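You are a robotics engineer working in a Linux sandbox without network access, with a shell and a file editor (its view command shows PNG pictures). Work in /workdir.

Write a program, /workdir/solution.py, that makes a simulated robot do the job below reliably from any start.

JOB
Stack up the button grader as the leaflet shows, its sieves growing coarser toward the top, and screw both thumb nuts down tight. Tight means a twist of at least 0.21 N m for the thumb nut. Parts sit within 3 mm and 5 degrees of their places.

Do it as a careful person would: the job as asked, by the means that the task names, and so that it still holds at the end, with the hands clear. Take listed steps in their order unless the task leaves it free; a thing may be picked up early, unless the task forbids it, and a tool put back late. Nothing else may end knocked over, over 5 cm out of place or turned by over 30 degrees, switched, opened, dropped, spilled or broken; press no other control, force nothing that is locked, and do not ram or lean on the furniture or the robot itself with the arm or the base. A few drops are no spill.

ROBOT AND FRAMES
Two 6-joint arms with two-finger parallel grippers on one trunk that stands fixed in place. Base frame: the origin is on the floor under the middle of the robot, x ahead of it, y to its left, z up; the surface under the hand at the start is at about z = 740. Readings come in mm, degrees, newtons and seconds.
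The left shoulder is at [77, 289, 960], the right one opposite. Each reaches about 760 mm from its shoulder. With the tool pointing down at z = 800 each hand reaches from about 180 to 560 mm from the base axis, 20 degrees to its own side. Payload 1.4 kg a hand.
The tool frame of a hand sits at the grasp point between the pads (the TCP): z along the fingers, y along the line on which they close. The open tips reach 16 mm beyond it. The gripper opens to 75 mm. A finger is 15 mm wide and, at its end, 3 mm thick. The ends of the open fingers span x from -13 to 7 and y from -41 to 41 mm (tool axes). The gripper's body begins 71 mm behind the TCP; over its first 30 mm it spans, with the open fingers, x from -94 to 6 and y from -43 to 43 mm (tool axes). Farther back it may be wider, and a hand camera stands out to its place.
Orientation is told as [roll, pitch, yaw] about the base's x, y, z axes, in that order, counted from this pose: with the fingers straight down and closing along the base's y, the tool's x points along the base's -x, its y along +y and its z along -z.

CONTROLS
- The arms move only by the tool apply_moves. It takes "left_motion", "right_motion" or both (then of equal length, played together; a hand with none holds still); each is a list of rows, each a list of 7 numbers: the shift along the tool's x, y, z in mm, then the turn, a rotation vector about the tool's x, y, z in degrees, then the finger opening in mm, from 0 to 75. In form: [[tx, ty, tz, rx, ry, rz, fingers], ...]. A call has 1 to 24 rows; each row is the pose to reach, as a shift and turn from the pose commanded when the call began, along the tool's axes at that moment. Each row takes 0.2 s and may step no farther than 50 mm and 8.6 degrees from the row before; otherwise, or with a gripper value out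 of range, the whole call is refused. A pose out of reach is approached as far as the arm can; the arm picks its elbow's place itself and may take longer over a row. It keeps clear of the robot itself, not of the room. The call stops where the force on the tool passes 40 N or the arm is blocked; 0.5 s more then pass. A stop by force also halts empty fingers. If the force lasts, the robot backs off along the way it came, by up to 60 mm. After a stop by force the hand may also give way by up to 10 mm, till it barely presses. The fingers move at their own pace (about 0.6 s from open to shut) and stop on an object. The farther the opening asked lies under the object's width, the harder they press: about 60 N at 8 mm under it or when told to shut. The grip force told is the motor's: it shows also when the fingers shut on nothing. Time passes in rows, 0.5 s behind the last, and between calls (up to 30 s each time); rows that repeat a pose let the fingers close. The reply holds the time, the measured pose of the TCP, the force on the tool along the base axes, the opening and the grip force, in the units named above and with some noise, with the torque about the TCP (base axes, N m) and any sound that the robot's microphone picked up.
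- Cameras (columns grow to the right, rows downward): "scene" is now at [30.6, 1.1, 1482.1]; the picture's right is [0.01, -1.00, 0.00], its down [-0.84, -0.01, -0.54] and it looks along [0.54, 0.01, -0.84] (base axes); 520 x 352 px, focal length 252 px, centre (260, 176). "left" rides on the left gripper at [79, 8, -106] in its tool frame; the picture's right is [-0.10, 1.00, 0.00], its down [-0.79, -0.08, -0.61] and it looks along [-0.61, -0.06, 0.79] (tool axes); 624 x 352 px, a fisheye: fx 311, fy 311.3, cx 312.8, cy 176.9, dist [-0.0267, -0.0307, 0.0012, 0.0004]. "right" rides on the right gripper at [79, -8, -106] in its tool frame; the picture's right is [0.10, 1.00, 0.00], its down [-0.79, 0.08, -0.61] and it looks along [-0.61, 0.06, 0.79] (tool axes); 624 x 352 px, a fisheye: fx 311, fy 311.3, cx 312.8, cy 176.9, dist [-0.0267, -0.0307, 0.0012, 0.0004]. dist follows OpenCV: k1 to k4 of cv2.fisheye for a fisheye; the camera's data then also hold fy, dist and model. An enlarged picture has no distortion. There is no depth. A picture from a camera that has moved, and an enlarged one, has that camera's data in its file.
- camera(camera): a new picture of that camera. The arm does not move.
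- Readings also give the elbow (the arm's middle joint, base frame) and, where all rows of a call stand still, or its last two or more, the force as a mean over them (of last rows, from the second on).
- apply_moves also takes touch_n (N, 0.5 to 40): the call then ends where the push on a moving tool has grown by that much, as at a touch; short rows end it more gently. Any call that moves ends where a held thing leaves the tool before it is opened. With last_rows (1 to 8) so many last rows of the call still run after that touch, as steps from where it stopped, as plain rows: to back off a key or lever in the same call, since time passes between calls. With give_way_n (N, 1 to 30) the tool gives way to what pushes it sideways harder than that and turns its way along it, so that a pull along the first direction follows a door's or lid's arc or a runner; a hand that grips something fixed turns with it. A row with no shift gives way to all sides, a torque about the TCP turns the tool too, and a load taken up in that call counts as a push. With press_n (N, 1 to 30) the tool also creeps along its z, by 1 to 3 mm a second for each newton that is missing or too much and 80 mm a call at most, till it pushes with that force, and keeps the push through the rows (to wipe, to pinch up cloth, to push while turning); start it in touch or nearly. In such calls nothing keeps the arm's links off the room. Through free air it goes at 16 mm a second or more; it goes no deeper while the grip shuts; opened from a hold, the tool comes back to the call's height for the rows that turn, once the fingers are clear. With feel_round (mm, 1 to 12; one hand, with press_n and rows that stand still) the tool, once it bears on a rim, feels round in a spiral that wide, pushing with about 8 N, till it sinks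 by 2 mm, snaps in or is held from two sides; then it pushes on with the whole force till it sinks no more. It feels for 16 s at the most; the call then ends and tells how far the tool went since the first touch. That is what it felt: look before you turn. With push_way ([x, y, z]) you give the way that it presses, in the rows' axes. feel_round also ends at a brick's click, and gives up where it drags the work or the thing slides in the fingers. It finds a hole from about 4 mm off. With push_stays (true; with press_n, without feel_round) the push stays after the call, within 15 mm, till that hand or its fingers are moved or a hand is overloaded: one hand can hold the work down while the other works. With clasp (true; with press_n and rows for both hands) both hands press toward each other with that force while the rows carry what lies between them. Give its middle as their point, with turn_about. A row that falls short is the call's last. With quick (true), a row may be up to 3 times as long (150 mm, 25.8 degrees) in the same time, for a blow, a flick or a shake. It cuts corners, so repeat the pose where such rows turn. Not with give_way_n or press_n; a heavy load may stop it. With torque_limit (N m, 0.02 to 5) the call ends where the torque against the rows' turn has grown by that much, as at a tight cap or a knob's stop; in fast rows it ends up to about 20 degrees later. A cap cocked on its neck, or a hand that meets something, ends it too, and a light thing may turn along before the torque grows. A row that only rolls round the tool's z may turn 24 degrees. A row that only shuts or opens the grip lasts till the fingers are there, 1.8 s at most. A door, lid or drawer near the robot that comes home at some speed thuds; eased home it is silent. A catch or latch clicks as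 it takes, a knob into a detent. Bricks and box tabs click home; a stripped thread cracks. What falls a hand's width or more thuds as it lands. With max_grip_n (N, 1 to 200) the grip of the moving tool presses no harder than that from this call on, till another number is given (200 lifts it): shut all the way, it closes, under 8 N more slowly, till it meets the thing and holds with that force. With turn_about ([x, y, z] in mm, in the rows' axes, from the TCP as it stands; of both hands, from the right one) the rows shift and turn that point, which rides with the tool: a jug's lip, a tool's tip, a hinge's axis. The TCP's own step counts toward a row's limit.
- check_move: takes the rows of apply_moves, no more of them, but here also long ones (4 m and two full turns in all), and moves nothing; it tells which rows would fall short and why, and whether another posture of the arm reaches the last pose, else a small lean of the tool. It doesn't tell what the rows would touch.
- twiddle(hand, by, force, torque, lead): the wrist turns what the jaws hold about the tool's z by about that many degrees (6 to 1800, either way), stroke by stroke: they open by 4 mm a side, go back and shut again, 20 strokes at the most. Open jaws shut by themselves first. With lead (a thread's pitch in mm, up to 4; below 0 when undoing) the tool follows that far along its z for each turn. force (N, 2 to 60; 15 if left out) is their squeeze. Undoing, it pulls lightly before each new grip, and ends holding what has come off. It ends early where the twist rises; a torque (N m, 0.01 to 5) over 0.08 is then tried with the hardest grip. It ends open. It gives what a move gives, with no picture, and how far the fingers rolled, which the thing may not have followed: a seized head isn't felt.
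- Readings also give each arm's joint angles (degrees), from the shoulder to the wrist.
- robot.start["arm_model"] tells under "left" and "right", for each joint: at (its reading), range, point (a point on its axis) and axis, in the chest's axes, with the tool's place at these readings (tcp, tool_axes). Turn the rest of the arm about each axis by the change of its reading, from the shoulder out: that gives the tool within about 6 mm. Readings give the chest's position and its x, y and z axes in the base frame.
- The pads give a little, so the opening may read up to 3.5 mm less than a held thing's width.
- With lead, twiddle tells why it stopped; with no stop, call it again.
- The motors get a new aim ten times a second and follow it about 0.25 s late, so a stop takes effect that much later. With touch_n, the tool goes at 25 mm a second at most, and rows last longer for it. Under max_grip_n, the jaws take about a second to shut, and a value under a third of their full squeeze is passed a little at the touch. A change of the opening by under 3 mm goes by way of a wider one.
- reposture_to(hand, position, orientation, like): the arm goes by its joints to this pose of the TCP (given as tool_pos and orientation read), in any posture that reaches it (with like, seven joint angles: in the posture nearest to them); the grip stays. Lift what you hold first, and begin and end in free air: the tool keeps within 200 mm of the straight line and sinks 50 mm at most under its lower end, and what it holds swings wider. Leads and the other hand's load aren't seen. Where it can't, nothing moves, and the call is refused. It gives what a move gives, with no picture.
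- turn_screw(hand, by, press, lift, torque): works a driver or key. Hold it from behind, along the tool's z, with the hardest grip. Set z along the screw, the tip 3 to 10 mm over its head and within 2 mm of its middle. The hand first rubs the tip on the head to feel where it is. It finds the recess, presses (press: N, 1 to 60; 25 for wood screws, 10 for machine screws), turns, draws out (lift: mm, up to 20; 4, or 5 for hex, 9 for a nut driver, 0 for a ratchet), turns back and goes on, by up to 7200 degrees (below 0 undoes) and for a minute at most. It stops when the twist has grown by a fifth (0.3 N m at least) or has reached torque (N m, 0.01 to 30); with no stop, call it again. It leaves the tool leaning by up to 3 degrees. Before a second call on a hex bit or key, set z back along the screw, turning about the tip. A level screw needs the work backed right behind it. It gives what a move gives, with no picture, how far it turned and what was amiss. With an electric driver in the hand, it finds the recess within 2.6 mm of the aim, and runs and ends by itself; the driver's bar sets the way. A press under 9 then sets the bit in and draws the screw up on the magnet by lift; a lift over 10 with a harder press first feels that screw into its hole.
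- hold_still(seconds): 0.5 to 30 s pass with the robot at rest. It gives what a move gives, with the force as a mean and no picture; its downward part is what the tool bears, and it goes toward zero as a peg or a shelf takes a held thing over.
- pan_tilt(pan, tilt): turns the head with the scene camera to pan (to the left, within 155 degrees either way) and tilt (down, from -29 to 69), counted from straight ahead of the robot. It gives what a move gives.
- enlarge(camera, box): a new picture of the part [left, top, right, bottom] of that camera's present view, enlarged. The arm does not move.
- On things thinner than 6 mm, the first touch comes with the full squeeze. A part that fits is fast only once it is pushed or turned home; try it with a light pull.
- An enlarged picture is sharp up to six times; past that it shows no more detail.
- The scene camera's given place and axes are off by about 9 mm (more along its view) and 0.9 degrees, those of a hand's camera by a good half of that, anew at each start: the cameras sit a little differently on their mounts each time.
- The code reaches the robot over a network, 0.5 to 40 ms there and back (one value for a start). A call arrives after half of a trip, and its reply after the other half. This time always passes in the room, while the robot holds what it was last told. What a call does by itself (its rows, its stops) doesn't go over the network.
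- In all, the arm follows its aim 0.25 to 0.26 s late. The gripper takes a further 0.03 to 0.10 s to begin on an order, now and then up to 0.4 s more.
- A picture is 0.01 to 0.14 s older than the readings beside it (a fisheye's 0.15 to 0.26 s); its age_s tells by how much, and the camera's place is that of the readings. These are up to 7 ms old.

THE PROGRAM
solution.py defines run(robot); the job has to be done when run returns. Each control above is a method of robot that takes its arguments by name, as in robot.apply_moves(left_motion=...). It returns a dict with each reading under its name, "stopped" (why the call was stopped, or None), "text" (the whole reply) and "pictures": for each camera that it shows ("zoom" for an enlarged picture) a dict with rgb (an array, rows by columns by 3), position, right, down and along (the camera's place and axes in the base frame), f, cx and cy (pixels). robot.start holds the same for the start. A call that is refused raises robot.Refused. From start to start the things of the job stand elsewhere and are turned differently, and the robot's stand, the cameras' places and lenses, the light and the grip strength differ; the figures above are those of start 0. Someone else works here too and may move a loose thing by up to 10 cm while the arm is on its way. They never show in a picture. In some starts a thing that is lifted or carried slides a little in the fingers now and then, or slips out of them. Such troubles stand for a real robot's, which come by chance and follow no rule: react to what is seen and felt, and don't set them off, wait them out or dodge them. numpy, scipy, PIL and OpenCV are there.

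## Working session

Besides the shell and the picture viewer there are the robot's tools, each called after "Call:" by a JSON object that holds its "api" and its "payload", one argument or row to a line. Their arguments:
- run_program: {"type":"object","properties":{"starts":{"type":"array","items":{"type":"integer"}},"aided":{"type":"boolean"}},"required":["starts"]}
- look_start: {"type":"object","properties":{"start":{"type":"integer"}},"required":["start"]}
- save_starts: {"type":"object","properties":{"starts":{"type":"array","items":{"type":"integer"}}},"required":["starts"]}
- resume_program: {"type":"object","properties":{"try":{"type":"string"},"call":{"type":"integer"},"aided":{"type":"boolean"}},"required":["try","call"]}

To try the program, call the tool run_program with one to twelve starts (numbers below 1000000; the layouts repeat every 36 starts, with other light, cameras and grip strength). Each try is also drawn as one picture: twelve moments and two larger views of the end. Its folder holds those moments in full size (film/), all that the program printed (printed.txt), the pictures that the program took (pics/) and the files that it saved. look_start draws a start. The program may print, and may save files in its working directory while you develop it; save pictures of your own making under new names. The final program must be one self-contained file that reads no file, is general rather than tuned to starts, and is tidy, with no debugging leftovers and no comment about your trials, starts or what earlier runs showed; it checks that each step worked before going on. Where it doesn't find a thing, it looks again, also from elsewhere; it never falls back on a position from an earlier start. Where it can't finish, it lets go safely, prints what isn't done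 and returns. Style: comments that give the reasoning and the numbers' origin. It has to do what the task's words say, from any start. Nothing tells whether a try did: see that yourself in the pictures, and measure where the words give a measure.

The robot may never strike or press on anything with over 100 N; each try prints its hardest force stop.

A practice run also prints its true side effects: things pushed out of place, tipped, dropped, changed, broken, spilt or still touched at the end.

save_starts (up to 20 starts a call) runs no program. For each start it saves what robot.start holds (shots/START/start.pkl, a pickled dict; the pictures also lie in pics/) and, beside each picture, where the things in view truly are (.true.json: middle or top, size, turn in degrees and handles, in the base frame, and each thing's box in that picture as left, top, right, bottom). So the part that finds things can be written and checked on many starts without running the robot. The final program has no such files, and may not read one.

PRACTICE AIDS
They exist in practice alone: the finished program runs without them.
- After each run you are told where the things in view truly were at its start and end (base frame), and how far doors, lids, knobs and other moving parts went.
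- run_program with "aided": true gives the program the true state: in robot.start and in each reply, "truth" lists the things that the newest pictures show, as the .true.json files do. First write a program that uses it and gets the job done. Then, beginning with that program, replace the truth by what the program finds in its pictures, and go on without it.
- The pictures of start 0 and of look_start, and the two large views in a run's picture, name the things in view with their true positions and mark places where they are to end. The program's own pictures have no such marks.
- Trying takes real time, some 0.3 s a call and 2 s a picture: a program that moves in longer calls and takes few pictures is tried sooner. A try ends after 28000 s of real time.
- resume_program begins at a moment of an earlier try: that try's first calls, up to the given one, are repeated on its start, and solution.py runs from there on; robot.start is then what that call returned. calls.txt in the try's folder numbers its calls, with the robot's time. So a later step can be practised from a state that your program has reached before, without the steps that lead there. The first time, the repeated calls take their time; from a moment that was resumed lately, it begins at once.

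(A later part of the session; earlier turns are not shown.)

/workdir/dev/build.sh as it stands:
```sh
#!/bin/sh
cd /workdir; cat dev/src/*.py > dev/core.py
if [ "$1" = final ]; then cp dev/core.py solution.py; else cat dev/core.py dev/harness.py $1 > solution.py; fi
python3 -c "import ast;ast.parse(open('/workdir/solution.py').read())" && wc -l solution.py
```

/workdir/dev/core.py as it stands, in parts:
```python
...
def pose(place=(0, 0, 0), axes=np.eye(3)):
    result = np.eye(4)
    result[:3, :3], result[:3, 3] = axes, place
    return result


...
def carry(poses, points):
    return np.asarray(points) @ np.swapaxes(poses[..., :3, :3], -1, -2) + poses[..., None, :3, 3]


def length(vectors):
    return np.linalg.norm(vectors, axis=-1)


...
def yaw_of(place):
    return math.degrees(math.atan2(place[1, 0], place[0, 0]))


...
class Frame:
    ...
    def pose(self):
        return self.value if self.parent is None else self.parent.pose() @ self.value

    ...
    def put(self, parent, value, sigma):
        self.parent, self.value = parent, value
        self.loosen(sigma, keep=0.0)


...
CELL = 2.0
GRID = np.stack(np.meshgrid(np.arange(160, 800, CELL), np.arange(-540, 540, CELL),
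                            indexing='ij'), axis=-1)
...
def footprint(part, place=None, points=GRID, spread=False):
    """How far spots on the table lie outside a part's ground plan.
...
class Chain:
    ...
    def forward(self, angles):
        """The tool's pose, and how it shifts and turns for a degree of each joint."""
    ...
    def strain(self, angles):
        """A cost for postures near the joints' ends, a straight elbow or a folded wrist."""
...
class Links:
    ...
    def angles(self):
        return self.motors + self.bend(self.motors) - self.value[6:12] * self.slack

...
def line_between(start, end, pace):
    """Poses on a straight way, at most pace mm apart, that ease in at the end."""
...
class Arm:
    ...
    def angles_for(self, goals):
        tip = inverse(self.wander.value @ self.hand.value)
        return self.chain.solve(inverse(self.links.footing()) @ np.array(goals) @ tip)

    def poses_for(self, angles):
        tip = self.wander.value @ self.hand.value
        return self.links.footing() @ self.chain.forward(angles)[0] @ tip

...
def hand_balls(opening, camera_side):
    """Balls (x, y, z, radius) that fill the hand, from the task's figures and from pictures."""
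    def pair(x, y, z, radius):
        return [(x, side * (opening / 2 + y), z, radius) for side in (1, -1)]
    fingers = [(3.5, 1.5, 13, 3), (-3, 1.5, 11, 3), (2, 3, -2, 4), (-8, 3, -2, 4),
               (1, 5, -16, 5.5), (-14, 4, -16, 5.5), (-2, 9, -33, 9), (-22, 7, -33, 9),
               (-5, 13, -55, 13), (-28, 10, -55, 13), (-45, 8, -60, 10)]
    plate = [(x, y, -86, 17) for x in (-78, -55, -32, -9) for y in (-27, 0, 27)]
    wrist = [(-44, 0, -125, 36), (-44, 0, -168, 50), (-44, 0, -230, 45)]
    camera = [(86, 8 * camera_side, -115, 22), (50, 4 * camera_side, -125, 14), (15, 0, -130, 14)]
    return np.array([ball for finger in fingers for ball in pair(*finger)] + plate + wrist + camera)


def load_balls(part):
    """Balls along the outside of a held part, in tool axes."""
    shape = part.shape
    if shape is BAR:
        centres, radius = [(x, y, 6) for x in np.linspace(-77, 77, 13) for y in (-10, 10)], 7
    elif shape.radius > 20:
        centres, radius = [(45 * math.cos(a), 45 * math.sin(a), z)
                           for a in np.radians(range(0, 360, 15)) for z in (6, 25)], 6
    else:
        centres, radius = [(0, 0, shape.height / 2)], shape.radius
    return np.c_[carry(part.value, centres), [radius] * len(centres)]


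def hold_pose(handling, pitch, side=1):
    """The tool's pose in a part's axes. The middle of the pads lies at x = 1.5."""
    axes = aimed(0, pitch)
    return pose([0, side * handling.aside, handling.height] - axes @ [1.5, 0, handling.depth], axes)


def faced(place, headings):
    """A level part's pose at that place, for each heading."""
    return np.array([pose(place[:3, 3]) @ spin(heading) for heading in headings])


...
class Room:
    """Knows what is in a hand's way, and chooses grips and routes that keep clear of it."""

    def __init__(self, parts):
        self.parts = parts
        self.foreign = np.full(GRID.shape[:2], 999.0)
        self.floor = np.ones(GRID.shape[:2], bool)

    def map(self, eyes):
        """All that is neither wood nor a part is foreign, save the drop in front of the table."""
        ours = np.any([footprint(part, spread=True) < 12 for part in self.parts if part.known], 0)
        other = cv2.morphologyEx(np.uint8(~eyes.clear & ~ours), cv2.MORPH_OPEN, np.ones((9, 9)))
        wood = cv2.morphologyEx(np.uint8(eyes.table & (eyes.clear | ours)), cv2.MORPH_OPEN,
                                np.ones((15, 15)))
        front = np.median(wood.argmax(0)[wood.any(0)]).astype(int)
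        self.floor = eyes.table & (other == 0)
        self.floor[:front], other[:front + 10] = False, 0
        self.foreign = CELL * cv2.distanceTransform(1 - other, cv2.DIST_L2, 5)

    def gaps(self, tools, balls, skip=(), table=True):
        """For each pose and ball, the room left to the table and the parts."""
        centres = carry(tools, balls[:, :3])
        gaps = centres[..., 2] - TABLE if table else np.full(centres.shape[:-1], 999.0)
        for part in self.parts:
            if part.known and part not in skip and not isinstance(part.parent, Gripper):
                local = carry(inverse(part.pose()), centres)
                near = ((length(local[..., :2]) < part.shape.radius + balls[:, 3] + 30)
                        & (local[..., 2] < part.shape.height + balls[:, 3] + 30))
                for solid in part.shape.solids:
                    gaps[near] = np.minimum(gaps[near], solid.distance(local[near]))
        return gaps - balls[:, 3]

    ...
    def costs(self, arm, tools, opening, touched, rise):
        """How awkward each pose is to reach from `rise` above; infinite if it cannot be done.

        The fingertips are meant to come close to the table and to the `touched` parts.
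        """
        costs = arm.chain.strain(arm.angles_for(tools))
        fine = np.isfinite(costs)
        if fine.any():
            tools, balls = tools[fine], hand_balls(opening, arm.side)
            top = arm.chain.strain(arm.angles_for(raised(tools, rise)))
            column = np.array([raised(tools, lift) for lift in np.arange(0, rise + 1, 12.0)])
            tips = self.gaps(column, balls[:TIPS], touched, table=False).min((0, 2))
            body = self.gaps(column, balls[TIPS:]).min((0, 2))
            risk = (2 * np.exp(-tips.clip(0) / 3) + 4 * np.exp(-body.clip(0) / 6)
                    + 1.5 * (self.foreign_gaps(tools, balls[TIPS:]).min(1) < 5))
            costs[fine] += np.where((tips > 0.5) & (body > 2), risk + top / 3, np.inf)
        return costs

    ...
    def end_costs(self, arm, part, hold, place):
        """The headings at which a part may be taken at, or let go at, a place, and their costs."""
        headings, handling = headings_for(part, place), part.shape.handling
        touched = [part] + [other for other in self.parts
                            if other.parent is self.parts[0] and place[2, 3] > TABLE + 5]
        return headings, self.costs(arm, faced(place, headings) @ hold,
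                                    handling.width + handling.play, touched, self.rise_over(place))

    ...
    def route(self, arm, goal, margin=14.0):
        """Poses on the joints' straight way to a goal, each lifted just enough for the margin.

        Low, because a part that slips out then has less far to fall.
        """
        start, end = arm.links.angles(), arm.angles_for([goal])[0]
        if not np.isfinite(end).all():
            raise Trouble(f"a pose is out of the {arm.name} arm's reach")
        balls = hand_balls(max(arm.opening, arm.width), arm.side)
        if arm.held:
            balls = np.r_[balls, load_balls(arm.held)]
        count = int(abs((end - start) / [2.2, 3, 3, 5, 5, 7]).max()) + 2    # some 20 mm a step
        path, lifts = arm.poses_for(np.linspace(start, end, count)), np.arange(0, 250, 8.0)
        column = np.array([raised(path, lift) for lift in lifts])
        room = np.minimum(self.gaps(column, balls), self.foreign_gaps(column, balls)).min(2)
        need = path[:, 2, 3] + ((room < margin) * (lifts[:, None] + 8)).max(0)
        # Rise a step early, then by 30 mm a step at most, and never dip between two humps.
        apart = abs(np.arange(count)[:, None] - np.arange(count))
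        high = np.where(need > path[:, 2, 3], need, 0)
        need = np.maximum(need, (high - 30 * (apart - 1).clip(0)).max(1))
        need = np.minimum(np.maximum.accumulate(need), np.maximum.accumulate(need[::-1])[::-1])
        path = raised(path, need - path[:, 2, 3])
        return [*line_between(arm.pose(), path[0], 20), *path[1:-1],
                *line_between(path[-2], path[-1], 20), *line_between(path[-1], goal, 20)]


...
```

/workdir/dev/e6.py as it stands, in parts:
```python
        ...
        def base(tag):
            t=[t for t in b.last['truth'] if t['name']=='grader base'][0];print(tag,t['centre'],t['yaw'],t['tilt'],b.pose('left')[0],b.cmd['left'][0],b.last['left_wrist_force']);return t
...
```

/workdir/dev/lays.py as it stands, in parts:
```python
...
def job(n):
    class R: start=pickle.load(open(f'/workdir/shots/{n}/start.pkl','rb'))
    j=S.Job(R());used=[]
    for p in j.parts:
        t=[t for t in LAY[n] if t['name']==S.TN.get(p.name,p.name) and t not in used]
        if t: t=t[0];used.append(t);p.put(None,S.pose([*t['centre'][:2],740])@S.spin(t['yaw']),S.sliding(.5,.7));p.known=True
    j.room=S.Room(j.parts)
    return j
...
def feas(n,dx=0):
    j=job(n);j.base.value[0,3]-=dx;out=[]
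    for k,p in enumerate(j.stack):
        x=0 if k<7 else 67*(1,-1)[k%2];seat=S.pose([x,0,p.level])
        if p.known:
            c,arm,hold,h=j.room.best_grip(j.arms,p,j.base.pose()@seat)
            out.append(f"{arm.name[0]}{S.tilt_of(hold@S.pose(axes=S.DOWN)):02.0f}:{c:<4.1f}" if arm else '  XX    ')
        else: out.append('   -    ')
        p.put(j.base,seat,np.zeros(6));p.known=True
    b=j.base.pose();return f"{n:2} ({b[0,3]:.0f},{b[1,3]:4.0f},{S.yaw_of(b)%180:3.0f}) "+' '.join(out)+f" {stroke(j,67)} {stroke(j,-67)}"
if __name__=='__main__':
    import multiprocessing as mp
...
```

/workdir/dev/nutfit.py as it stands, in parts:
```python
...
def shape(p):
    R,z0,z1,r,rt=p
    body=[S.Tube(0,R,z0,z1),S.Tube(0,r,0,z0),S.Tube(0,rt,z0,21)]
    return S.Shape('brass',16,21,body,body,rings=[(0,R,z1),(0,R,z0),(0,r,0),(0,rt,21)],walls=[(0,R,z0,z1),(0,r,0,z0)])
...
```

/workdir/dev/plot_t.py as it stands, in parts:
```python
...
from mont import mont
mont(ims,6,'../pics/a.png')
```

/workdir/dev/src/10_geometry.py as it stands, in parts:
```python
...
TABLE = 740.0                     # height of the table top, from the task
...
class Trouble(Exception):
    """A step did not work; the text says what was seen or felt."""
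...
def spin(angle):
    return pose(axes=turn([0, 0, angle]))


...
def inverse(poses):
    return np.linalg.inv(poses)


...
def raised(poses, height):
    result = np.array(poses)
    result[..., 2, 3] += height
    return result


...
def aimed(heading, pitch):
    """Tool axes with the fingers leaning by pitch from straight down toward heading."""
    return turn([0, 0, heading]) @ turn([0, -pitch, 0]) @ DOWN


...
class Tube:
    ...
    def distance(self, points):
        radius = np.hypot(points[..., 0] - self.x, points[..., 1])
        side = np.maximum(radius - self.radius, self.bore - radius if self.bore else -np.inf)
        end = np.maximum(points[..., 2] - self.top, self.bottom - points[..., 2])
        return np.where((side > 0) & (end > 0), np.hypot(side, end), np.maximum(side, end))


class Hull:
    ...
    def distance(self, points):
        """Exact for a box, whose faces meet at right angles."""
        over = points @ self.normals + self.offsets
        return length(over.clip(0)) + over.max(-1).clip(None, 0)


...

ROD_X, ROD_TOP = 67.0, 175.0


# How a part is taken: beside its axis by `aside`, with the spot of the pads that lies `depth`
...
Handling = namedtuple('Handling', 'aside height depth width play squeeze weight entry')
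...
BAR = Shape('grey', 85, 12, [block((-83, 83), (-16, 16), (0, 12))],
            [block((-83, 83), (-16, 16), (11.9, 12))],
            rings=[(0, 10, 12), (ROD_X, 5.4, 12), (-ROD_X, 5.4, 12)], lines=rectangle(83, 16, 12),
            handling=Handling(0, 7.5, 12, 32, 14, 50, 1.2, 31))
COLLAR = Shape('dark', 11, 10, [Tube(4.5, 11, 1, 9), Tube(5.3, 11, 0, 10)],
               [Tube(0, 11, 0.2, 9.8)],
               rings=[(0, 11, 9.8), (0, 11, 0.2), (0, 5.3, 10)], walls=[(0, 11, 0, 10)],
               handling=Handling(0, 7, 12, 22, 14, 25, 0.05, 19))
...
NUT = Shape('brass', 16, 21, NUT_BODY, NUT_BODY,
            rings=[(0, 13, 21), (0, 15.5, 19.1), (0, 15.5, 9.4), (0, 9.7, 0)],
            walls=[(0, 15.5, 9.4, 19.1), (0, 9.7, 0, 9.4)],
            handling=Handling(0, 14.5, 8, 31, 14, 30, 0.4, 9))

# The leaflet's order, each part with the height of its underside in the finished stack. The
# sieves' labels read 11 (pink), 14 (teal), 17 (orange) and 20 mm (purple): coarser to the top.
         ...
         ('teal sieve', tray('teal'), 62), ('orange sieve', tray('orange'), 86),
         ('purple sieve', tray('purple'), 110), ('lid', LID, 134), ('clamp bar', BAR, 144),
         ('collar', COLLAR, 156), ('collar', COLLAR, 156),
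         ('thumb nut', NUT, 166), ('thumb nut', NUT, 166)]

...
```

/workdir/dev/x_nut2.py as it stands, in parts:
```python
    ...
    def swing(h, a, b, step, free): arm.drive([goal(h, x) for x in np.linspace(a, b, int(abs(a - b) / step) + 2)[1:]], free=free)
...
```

```bash
cd /workdir; export OMP_NUM_THREADS=1 OPENBLAS_NUM_THREADS=1; dev/build.sh; cat > dev/lays2.py <<'EOF'
from lays import *
def seatcost(j,p,place):
    best=(np.inf,'-',0)
    for arm in j.arms:
        for pitch in S.PITCHES:
            for side in (1,-1)[:1+(p.shape.handling.aside>0)]:
                c=(pitch/45)**2+j.room.end_costs(arm,p,S.hold_pose(p.shape.handling,pitch,side),place)[1].min()
                if c<best[0]: best=(c,arm.name[0],pitch)
    return best
def row(n):
    out=[]
    for dx in (0,25,50,80):
        j=job(n);b=j.base.pose().copy();j.base.value[0,3]-=dx;o=[]
        picks=[seatcost(j,p,p.pose())[0] if p.known else -1 for p in j.stack] if dx==0 else picks
        for k,p in enumerate(j.stack):
            x=0 if k<7 else 67*(1,-1)[k%2];seat=S.pose([x,0,p.level])
            if k in(0,4,6,7,8,9,10): c=seatcost(j,p,j.base.pose()@seat);o.append(f'{c[0]:3.1f}')
            p.put(j.base,seat,np.zeros(6));p.known=True
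        out.append(' '.join(o))
    return f"{n:2} ({b[0,3]:.0f},{b[1,3]:4.0f},{S.yaw_of(b)%180:3.0f}) "+' | '.join(out)+f'  pickmax {max(picks):.1f} {j.stack[int(np.argmax(picks))].name}'
if __name__=='__main__':
    import multiprocessing as mp
    with mp.Pool(2) as P:
        for o in P.imap(row,range(20)): print(o)
EOF
cd dev; time python3 lays2.py
```

```text
1469 solution.py
 0 (540, -43, 88) 0.8 0.5 2.4 0.7 0.5 0.7 0.5 | 0.8 0.4 1.6 0.6 0.4 0.6 0.4 | 0.8 0.3 1.1 0.5 0.3 0.4 0.4 | 0.8 0.3 0.7 0.4 0.3 0.4 0.3  pickmax 0.8 pink sieve
 1 (532, -98,140) 0.8 0.4 1.1 0.7 0.4 0.7 0.4 | 0.8 0.3 0.9 0.5 0.3 0.6 0.4 | 0.8 0.3 0.9 0.5 0.3 0.4 0.3 | 0.8 0.3 0.7 0.3 0.3 0.4 0.3  pickmax 0.8 pink sieve
 2 (510,  24, 76) 0.8 0.4 1.2 0.5 0.5 0.4 0.4 | 0.7 0.4 0.8 0.4 0.4 0.4 0.4 | 0.7 0.3 0.6 0.3 0.3 0.4 0.3 | 0.7 0.3 0.5 0.3 0.3 0.3 0.3  pickmax 0.5 purple sieve
 3 (571,  11,164) 1.0 0.9 0.9 0.5 1.6 0.5 inf | 0.8 0.7 0.7 0.5 1.3 0.4 1.3 | 0.8 0.5 0.7 0.4 1.1 0.4 1.1 | 0.7 0.4 0.5 0.3 0.9 0.3 0.9  pickmax 0.4 pink sieve
 4 (575,   3, 76) 1.0 0.9 2.4 0.7 0.9 0.7 0.9 | 0.8 0.7 1.7 0.5 0.7 0.6 0.7 | 0.8 0.6 1.2 0.5 0.6 0.4 0.6 | 0.7 0.4 0.9 0.4 0.5 0.4 0.4  pickmax 0.6 pink sieve
 5 (477, 118, 83) 0.9 0.3 1.5 0.3 0.4 0.3 0.4 | 0.8 0.3 1.0 0.3 0.3 0.3 0.3 | 0.8 0.2 0.7 0.3 0.3 0.2 0.3 | 0.7 0.2 0.5 0.2 0.3 0.2 0.2  pickmax inf clamp bar
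 6 (551, 104, 86) 0.9 0.4 inf 0.5 0.7 0.4 0.7 | 0.9 0.4 3.5 0.4 0.6 0.4 0.6 | 0.9 0.3 1.9 0.3 0.5 0.4 0.4 | 0.9 0.3 1.1 0.3 0.4 0.3 0.4  pickmax inf thumb nut
 7 (529, -51,156) 0.8 0.4 0.9 0.4 0.9 0.4 0.9 | 0.8 0.4 0.7 0.3 0.7 0.4 0.7 | 0.8 0.3 0.7 0.3 0.5 0.3 0.6 | 0.7 0.3 0.5 0.3 0.5 0.3 0.4  pickmax 0.4 pink sieve
 8 (526, 106,163) 0.6 0.4 0.4 0.3 0.9 0.3 0.9 | 0.5 0.3 0.3 0.3 0.7 0.3 0.7 | 0.5 0.2 0.3 0.3 0.5 0.2 0.6 | 0.5 0.2 0.3 0.3 0.5 0.2 0.4  pickmax 1.0 collar
 9 (637,  93,  1) 1.3 1.1 1.2 inf 0.7 inf 0.7 | 1.0 0.9 1.0 2.3 0.5 inf 0.6 | 0.9 0.7 0.9 1.4 0.5 1.4 0.4 | 0.7 0.5 0.7 1.1 0.4 1.1 0.4  pickmax 1.2 purple sieve
10 (529,  77, 94) 0.8 0.4 1.6 0.7 0.4 0.7 0.4 | 0.8 0.3 1.2 0.6 0.3 0.6 0.4 | 0.8 0.3 0.8 0.5 0.3 0.4 0.3 | 0.7 0.2 0.6 0.4 0.3 0.4 0.3  pickmax 0.3 purple sieve
11 (561, -66,105) 1.0 0.7 inf 0.8 0.7 0.9 0.6 | 1.0 0.5 1.7 0.7 0.5 0.7 0.5 | 0.9 0.4 1.4 0.5 0.5 0.6 0.4 | 0.8 0.3 1.1 0.5 0.3 0.4 0.4  pickmax 0.5 pink sieve
12 (515, -25, 90) 0.8 0.4 1.7 0.5 0.5 0.6 0.4 | 0.8 0.4 1.2 0.5 0.4 0.4 0.4 | 0.7 0.3 0.9 0.4 0.3 0.4 0.3 | 0.7 0.3 0.7 0.3 0.3 0.3 0.3  pickmax 2.2 collar
13 (636,   7, 57) 1.6 1.4 inf 1.0 inf 1.1 inf | 1.3 1.2 1.8 0.9 1.3 0.9 1.4 | 1.2 1.0 1.3 0.7 1.1 0.7 1.2 | 1.0 0.8 1.0 0.5 0.9 0.6 0.9  pickmax 1.1 pink sieve
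14 (559, 108,175) 0.7 0.4 0.6 0.3 1.1 0.4 1.1 | 0.7 0.4 0.5 0.3 0.9 0.3 0.9 | 0.6 0.3 0.4 0.3 0.7 0.3 0.7 | 0.6 0.2 0.3 0.3 0.5 0.2 0.6  pickmax 0.7 purple sieve
15 (589,  57, 54) 1.1 0.8 1.6 0.9 1.0 0.9 1.1 | 1.0 0.7 1.3 0.7 0.9 0.7 0.9 | 1.0 0.5 1.1 0.6 0.7 0.6 0.7 | 1.0 0.5 0.9 0.5 0.5 0.4 0.6  pickmax 0.8 purple sieve
16 (532, 110,  3) 0.7 0.4 0.5 0.9 0.3 0.9 0.3 | 0.7 0.3 0.4 0.7 0.3 0.7 0.3 | 0.6 0.2 0.3 0.5 0.3 0.6 0.2 | 0.6 0.2 0.3 0.5 0.3 0.4 0.2  pickmax inf collar
17 (522,  18,  8) 0.7 0.5 0.8 0.4 1.0 0.4 1.1 | 0.7 0.4 0.7 0.3 0.9 0.4 0.9 | 0.7 0.3 0.5 0.3 0.7 0.3 0.7 | 0.7 0.3 0.5 0.3 0.5 0.3 0.6  pickmax 0.8 pink sieve
18 (530, -22, 86) 0.8 0.5 1.9 0.7 0.5 0.6 0.4 | 0.8 0.4 1.2 0.5 0.4 0.5 0.4 | 0.8 0.4 0.9 0.5 0.3 0.4 0.4 | 0.7 0.3 0.7 0.3 0.3 0.4 0.3  pickmax 0.6 clamp bar
19 (554,  73, 98) 0.8 0.5 2.0 0.5 0.9 0.4 0.9 | 0.8 0.4 1.2 0.4 0.7 0.4 0.8 | 0.8 0.3 0.9 0.3 0.7 0.4 0.6 | 0.7 0.3 0.7 0.3 0.5 0.3 0.5  pickmax inf thumb nut
real	2m18.962s
user	4m30.844s
sys	0m0.237s
```

```bash
cd /workdir/dev; export OMP_NUM_THREADS=1 OPENBLAS_NUM_THREADS=1; cat > lays3.py <<'EOF'
from lays import *
import cv2
tiles=[]
for n in range(20):
    j=job(n);im=np.full((300,420,3),255,np.uint8)
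    G=np.stack(np.meshgrid(np.linspace(800,200,300),np.linspace(420,-420,420),indexing='ij'),-1)
    for p in j.parts:
        if p.known:
            col={'green':(60,120,60),'grey':(150,150,150),'pink':(180,80,230),'teal':(140,160,20),'orange':(20,140,240),'purple':(160,60,100),'white':(215,215,215),'dark':(0,0,0),'brass':(0,190,220)}[p.shape.colour]
            im[S.footprint(p,points=G)<0]=col
    for x in (67,-67):
        r=S.carry(j.base.pose(),[[x,0,0]])[0];im[S.length(G-r[:2])<5]=255
    for x in (400,600,700): im[int((800-x)/2),:8]=0
    cv2.putText(im,str(n),(10,25),0,.8,(0,0,255),2);im[0]=0;im[:,0]=0;tiles.append(im)
cv2.imwrite('../pics/a.png',np.vstack([np.hstack(tiles[k:k+4]) for k in range(0,20,4)]))
EOF
python3 lays3.py
```

```text
(no output)
```

View /workdir/pics/a.png

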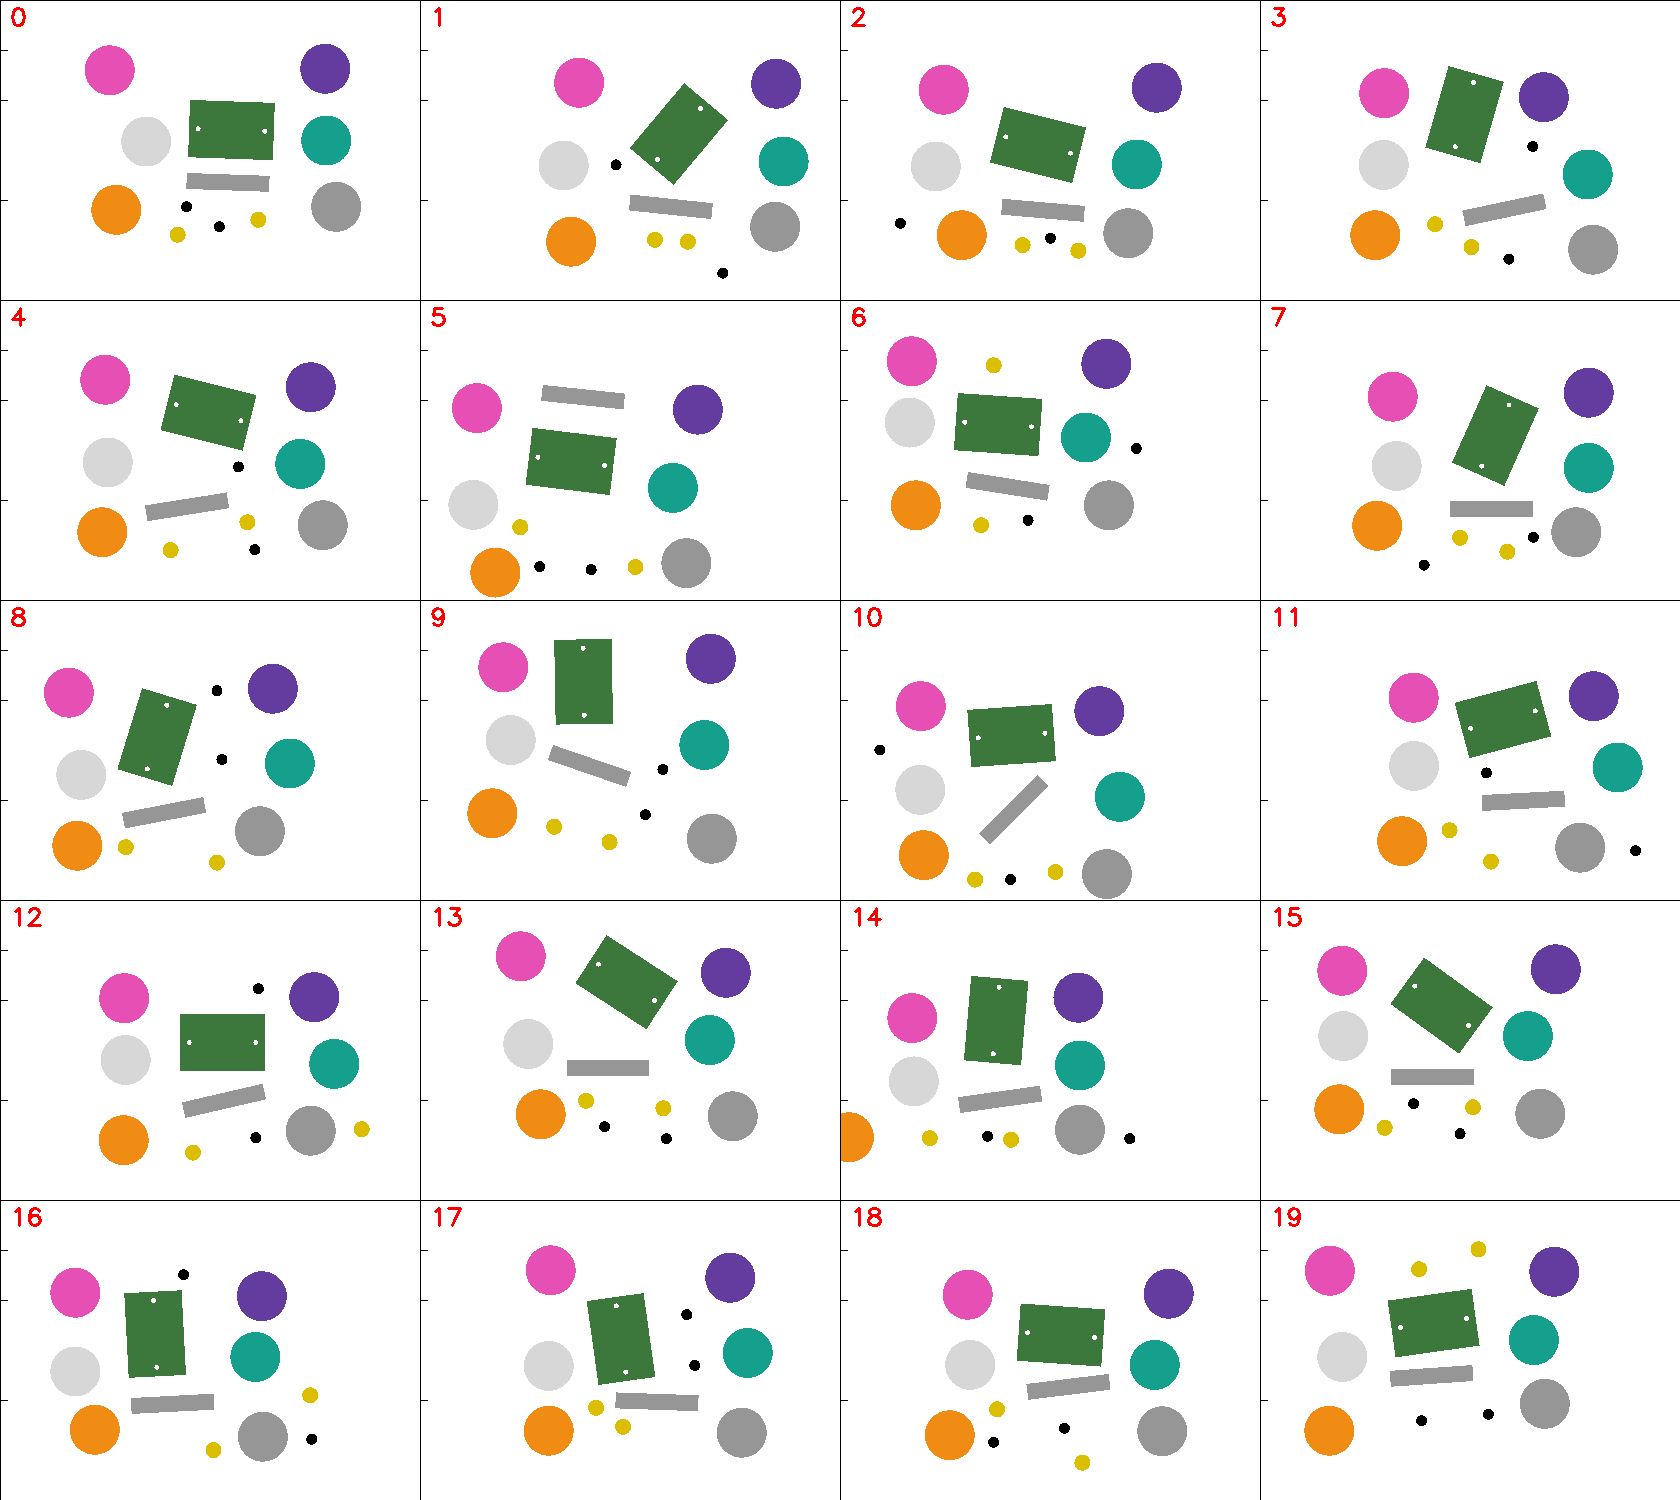

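```bash
cd /workdir; cat > /tmp/b.py <<'EOF'
import pickle,glob,collections,re
seen=collections.Counter();ex={}
for f in sorted(glob.glob('runs/*/log.pkl')):
    try: d=pickle.load(open(f,'rb'))
    except Exception as e: print(f,'ERR');continue
    log=d[1] if isinstance(d,tuple) else d
    for e in log:
        r=[x for x in (e if isinstance(e,(tuple,list)) else [e]) if isinstance(x,dict) and 'text' in x]
        for r in r:
            for ln in r['text'].split('\n')+['STOPPED '+str(r.get('stopped'))]:
                if ln.startswith(('t:', 'left_', 'right_', 'chest', 'head pan')): continue
                k=re.sub(r'[-\d.]+','#',ln)[:90]; seen[k]+=1; ex.setdefault(k,(f,ln[:400]))
for k,v in seen.most_common(30): print(v,ex[k])
EOF
python3 /tmp/b.py
```

```text
1860 ('runs/011_start1/log.pkl', 'STOPPED None')
473 ('runs/011_start1/log.pkl', '3.54 times; it has an f, cx and cy of its own')
468 ('runs/011_start6/log.pkl', "right joints allow a turn about the tool's z of: [110.0, -130.0]")
334 ('runs/011_start1/log.pkl', "left joints allow a turn about the tool's z of: [130.0, -110.0]")
14 ('runs/011_start1/log.pkl', 'taken')
```

```bash
cd /workdir; grep -rhiE "short|reach" runs/*/printed.txt runs/*/notes.txt 2>/dev/null | sed -E 's/[-0-9.]+/#/g' | cut -c1-260 | sort | uniq -c | sort -rn | head; python3 - <<'EOF'
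import pickle
s,log=pickle.load(open('/workdir/runs/021_start0/log.pkl','rb'))
print(log[0][2]['text']); print(log[0][2].keys())
EOF
```

```text
      2 <run_path>#Trouble: a pose is out of the right arm's reach
      2 <run_path>#Trouble: a pose is out of the left arm's reach
      2     raise Trouble(f'a pose is out of the {self#name} arm\'s reach')
      2     raise Trouble(f"a pose is out of the {arm#name} arm's reach")
t: 577.6
left_tool_pos: [541.3, 28.4, 933.4]
left_orientation: [1.1, -45.6, 24.0]
left_wrist_force: [-0.1, -0.5, -1.4]
left_moment: [-0.02, 0.03, -0.04]
left_width: 31.0
left_grip_force: 28.4
left_joint angles: [37.6, 51.2, 0.0, 47.4, 56.6, 129.6, 53.0]
left_elbow: [239.3, 159.6, 1127.4]
right_tool_pos: [232.2, -470.3, 989.4]
right_orientation: [0.3, -0.3, -40.2]
right_wrist_force: [0.9, -1.1, -0.1]
right_moment: [-0.01, -0.07, -0.04]
right_width: 35.8
right_grip_force: 0.1
right_joint angles: [-44.2, 2.8, 0.0, 99.5, 77.4, 89.6, -4.0]
right_elbow: [81.3, -322.0, 1223.0]
left joints allow a turn about the tool's z of: [50.0, -60.0]
chest position: [0.0, 0.0, 960.0]
chest axes: [[1.0, 0.0, 0.0], [0.0, 1.0, 0.0], [0.0, 0.0, 1.0]]
head pan, tilt: [0.0, 60.0]
dict_keys(['stopped', 'text', 't', 'left_tool_pos', 'left_orientation', 'left_wrist_force', 'left_moment', 'left_width', 'left_grip_force', 'left_joint angles', 'left_elbow', 'right_tool_pos', 'right_orientation', 'right_wrist_force', 'right_moment', 'right_width', 'right_grip_force', 'right_joint angles', 'right_elbow', "left joints allow a turn about the tool's z of", 'chest position', 'chest axes', 'head pan, tilt', 'truth', 'pictures'])
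```

```bash
cd /workdir; python3 - <<'EOF'
import re
p='dev/src/10_geometry.py'; s=open(p).read()
s=s.replace("""('clamp bar', BAR, 144),
         ('collar', COLLAR, 156), ('collar', COLLAR, 156),
         ('thumb nut', NUT, 166), ('thumb nut', NUT, 166)]""","""('clamp bar', BAR, 144.5),
         ('collar', COLLAR, 156.5), ('collar', COLLAR, 156.5),
         ('thumb nut', NUT, 166.5 + CATCH), ('thumb nut', NUT, 166.5 + CATCH)]""")
s=s.replace("""ROD_X, ROD_TOP = 67.0, 175.0
""","""ROD_X, ROD_TOP = 67.0, 175.0
THREAD, CATCH = 1.25, 6.4   # the rods' pitch, and how far above its collar a nut's thread takes
""")
s=s.replace("handling=Handling(0, 14.5, 8, 31, 14, 30, 0.4, 9))","handling=Handling(0, 14.5, 8, 31, 14, 30, 0.4, 3))")
s=s.replace("handling=Handling(0, 7.5, 12, 32, 14, 50, 1.2, 31))","handling=Handling(0, 7.5, 12, 32, 14, 50, 1.2, 31))")
s=s.replace("""# The leaflet's order, each part with the height of its underside in the finished stack. The""","""# The leaflet's order, each part with the height at which its underside is set down. The""")
open(p,'w').write(s)
EOF
cat > dev/src/45_room.py <<'EOF'


# ---------------------------------------------------------------------------------- planning

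HEADINGS = np.arange(-120, 121, 8.0)
PITCHES = (0, 10, 20, 28, 35, 41, 46, 50)   # beyond 50 degrees the hand camera meets the table
FOREIGN_HEIGHT = 75     # allowed for whatever lies beside the work; clothes stand 65 mm high
TIPS = 12               # so many balls of hand_balls are fingertips

# A way to take or leave a part: `hold` is the tool's pose in the part's axes, `heading` the yaw
# of those axes, and the hand comes down `rise` mm, and with that `slant` times as far forward.
Grip = namedtuple('Grip', 'cost arm hold heading rise slant')
NO_GRIP = Grip(np.inf, None, None, 0, 0, 0)


def cheapest(grips):
    return min(grips, key=lambda grip: grip.cost, default=NO_GRIP)


def hand_balls(opening, camera_side):
    """Balls (x, y, z, radius) that fill the hand, from the task's figures and from pictures."""
    def pair(x, y, z, radius):
        return [(x, side * (opening / 2 + y), z, radius) for side in (1, -1)]
    fingers = [(3.5, 1.5, 13, 3), (-3, 1.5, 11, 3), (2, 3, -2, 4), (-8, 3, -2, 4),
               (1, 5, -16, 5.5), (-14, 4, -16, 5.5), (-2, 9, -33, 9), (-22, 7, -33, 9),
               (-5, 13, -55, 13), (-28, 10, -55, 13), (-45, 8, -60, 10)]
    plate = [(x, y, -86, 17) for x in (-78, -55, -32, -9) for y in (-27, 0, 27)]
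    wrist = [(-44, 0, -125, 36), (-44, 0, -168, 50), (-44, 0, -230, 45)]
    camera = [(86, 8 * camera_side, -115, 22), (50, 4 * camera_side, -125, 14), (15, 0, -130, 14)]
    return np.array([ball for finger in fingers for ball in pair(*finger)] + plate + wrist + camera)


def load_balls(shape, in_hand):
    """Balls along the outside of a held part, in tool axes."""
    if shape is BAR:
        centres, radius = [(x, y, 6) for x in np.linspace(-77, 77, 13) for y in (-10, 10)], 7
    elif shape.radius > 20:
        centres, radius = [(45 * math.cos(a), 45 * math.sin(a), z)
                           for a in np.radians(range(0, 360, 15)) for z in (6, 25)], 6
    else:
        centres, radius = [(0, 0, shape.height / 2)], shape.radius
    return np.c_[carry(in_hand, centres), [radius] * len(centres)]


def hold_pose(handling, pitch, side=1):
    """The tool's pose in a part's axes. The middle of the pads lies at x = 1.5."""
    axes = aimed(0, pitch)
    return pose([0, side * handling.aside, handling.height] - axes @ [1.5, 0, handling.depth], axes)


def holds(handling):
    """All the holds on a part, each with a cost: leaning fingers meet more and see less."""
    return [((pitch / 45) ** 2, hold_pose(handling, pitch, side))
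            for pitch in PITCHES for side in ((1, -1) if handling.aside else (1,))]


def faced(place, headings):
    """A level part's pose at that place, for each heading."""
    return np.array([pose(place[:3, 3]) @ spin(heading) for heading in headings])


def backed(tools, rise, slant):
    """Where the hand is on its way to a goal, at some height. The last 30 mm are upright."""
    result = raised(tools, rise)
    result[..., :3, 3] -= slant * max(0, rise - 30) * np.cross(tools[..., :3, 1], [0, 0, 1])
    return result


class Room:
    """Knows what is in a hand's way, and chooses grips and routes that keep clear of it."""

    def __init__(self, parts, arms):
        self.parts, self.arms, self.base = parts, arms, parts[0]
        self.foreign = np.full(GRID.shape[:2], 999.0)
        self.floor = np.ones(GRID.shape[:2], bool)

    def map(self, eyes):
        """All that is neither wood nor a part is foreign, save the drop in front of the table."""
        ours = np.any([footprint(part, spread=True) < 12 for part in self.parts if part.known], 0)
        other = cv2.morphologyEx(np.uint8(~eyes.clear & ~ours), cv2.MORPH_OPEN, np.ones((9, 9)))
        wood = cv2.morphologyEx(np.uint8(eyes.table & (eyes.clear | ours)), cv2.MORPH_OPEN,
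                                np.ones((15, 15)))
        front = np.median(wood.argmax(0)[wood.any(0)]).astype(int)
        self.floor = eyes.table & (other == 0)
        self.floor[:front], other[:front + 10] = False, 0
        self.foreign = CELL * cv2.distanceTransform(1 - other, cv2.DIST_L2, 5)

    def gaps(self, tools, balls, skip=(), table=True):
        """For each pose and ball, the room left to the table and the parts."""
        centres = carry(tools, balls[:, :3])
        gaps = centres[..., 2] - TABLE if table else np.full(centres.shape[:-1], 999.0)
        for part in self.parts:
            if part.known and part not in skip and not isinstance(part.parent, Gripper):
                local = carry(inverse(part.pose()), centres)
                near = ((length(local[..., :2]) < part.shape.radius + balls[:, 3] + 30)
                        & (local[..., 2] < part.shape.height + balls[:, 3] + 30))
                for solid in part.shape.solids:
                    gaps[near] = np.minimum(gaps[near], solid.distance(local[near]))
        return gaps - balls[:, 3]

    def foreign_gaps(self, tools, balls):
        centres = carry(tools, balls[:, :3])
        cell = ((centres[..., :2] - GRID[0, 0]) / CELL).clip(0, np.subtract(GRID.shape[:2], 1))
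        beside = self.foreign[cell[..., 0].astype(int), cell[..., 1].astype(int)]
        return np.maximum(beside, centres[..., 2] - TABLE - FOREIGN_HEIGHT) - balls[:, 3]

    def costs(self, arm, tools, opening, touched, rise, slant=0.0, load=np.zeros((0, 4))):
        """How awkward each pose is to reach from `rise` above; infinite if it cannot be done.

        The fingertips and the load are meant to come close to the table and the `touched` parts.
        """
        costs = arm.chain.strain(arm.angles_for(tools))
        fine = np.isfinite(costs)
        if fine.any():
            tools, balls = tools[fine], hand_balls(opening, arm.side)
            column = np.array([backed(tools, lift, slant)
                               for lift in np.linspace(0, rise, int(rise / 12) + 2)])
            top = arm.chain.strain(arm.angles_for(column[-1]))
            tips = self.gaps(column, np.r_[balls[:TIPS], load], touched, table=False).min((0, 2))
            body = self.gaps(column, balls[TIPS:]).min((0, 2))
            risk = (2 * np.exp(-tips.clip(0) / 3) + 4 * np.exp(-body.clip(0) / 6)
                    + 1.5 * (self.foreign_gaps(tools, balls[TIPS:]).min(1) < 5))
            costs[fine] += np.where((tips > 0.5) & (body > 2), risk + top / 3, np.inf)
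        return costs

    def best_end(self, arm, part, hold, place):
        """The cheapest way to have a part in some hold at a place, to take it or to leave it.

        Near the rods the hand has to come down past them; where the arm cannot reach that high
        above the place, it may come in from behind.
        """
        handling, on_table = part.shape.handling, place[2, 3] < TABLE + 5
        headings = HEADINGS     # round parts may face any way, the bar only two
        if part.shape is BAR:
            headings = (yaw_of(place) + np.array([180.0, 0])) % 360 - 180
        near = length(place[:2, 3] - self.base.pose()[:2, 3]) < 150
        rise = max(TABLE + ROD_TOP + 25 - place[2, 3] if near else 0, 60 if on_table else 0)
        touched = [part] + [other for other in self.parts if other.parent is self.base
                            and not on_table]
        tools, best = faced(place, headings) @ hold, NO_GRIP
        for slant in (0, 0.6) if near and on_table else (0,):
            if best.cost > 1.5:
                load = load_balls(part.shape, inverse(hold))[:None if slant else 0]
                costs = slant + self.costs(arm, tools, handling.width + handling.play, touched,
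                                           rise, slant, load)
                best = cheapest([best, Grip(costs.min(), arm, hold, headings[costs.argmin()],
                                            rise, slant)])
        return best

    def best_grip(self, part, places):
        """The cheapest grip that has a part at all these places, as it is at the first."""
        best = NO_GRIP
        for (cost, hold), arm in itertools.product(holds(part.shape.handling), self.arms):
            for place in places[::-1]:
                if cost < best.cost:
                    grip = self.best_end(arm, part, hold, place)
                    cost += grip.cost
            if cost < best.cost:
                best = grip._replace(cost=cost)
        return best

    def best_sweep(self, place):
        """The grip on a nut that can swing farthest about its rod, and the two ends of the swing.

        Up there the camera is clear of the table, so the fingers may lean further than usual.
        """
        best, ends, handling = NO_GRIP, None, NUT.handling
        for arm, pitch in itertools.product(self.arms, (*PITCHES, 56, 62)):
            hold, opening = hold_pose(handling, pitch), handling.width + handling.play
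            costs = self.costs(arm, faced(place, HEADINGS) @ hold, opening, self.parts, 6)
            low = high = middle = costs.argmin()
            while low > 0 and costs[low - 1] < 2:
                low -= 1
            while high + 1 < len(costs) and costs[high + 1] < 2:
                high += 1
            cost = 10 / max(high - low, 1e-9) + (pitch / 80) ** 2
            if cost < min(best.cost, 9):
                cost += self.costs(arm, faced(place, HEADINGS[[middle]]) @ hold, opening,
                                   self.parts, 30)[0]
                if cost < best.cost:
                    best, ends = Grip(cost, arm, hold, HEADINGS[middle], 30, 0), HEADINGS[[low, high]]
        return best, ends

    def route(self, arm, goal, margin=14.0):
        """Poses on the joints' straight way to a goal, the shoulder lifted to keep the margin.

        It is lifted no more than that, so that a part that slips out has less far to fall.
        """
        start, end = arm.links.angles(), arm.angles_for([goal])[0]
        if not np.isfinite(end).all():
            raise Trouble(f"a pose is out of the {arm.name} arm's reach")
        balls = hand_balls(max(arm.opening, arm.width), arm.side)
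        if arm.held:
            balls = np.r_[balls, load_balls(arm.held.shape, arm.held.value)]
        count = int(abs((end - start) / [2.2, 3, 3, 5, 5, 7]).max()) + 2    # some 20 mm a step
        path, lifts, shoulder = np.linspace(start, end, count), np.arange(30.0), np.eye(6)[1]
        column = arm.poses_for(path - lifts[:, None, None] * shoulder)
        room = np.minimum(self.gaps(column, balls), self.foreign_gaps(column, balls)).min(2)
        room[:, [0, -1]] = margin       # the two ends are given
        need = ((room < margin) * (lifts[:, None] + 1)).max(0)
        # Rise a step early, and then by 3 degrees, some 25 mm, a step at most.
        apart = abs(np.arange(count)[:, None] - np.arange(count))
        need = (need - 3 * (apart - 1).clip(0)).max(1).clip(0)
        path = arm.poses_for(np.maximum(path - need[:, None] * shoulder, arm.chain.limits[0] + 2))
        return [*line_between(arm.pose(), path[0], 20), *path[1:-1],
                *line_between(path[-2], path[-1], 20), *line_between(path[-1], goal, 20)]
EOF
python3 - <<'EOF'
import pickle,numpy as np
s=pickle.load(open('/workdir/shots/0/start.pkl','rb'))
m=s['arm_model']['left']; print(m['range']); print(m['axis']); print(m['at'])
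EOF
```

```text
[[-148.0, 173.0], [-88.0, 118.0], [0.0, 0.0], [2.0, 175.0], [-88.0, 88.0], [2.0, 178.0], [-118.0, 118.0]]
[[0.0, 0.0, -1.0], [0.529, 0.8486, 0.0], [0.0, 0.0, 0.0], [0.529, 0.8486, 0.0], [0.529, 0.8486, 0.0], [0.8486, -0.529, 0.0076], [-0.0119, -0.0046, 0.9999]]
[31.94, 17.02, 0.0, 88.32, 74.23, 90.58, 31.68]
```

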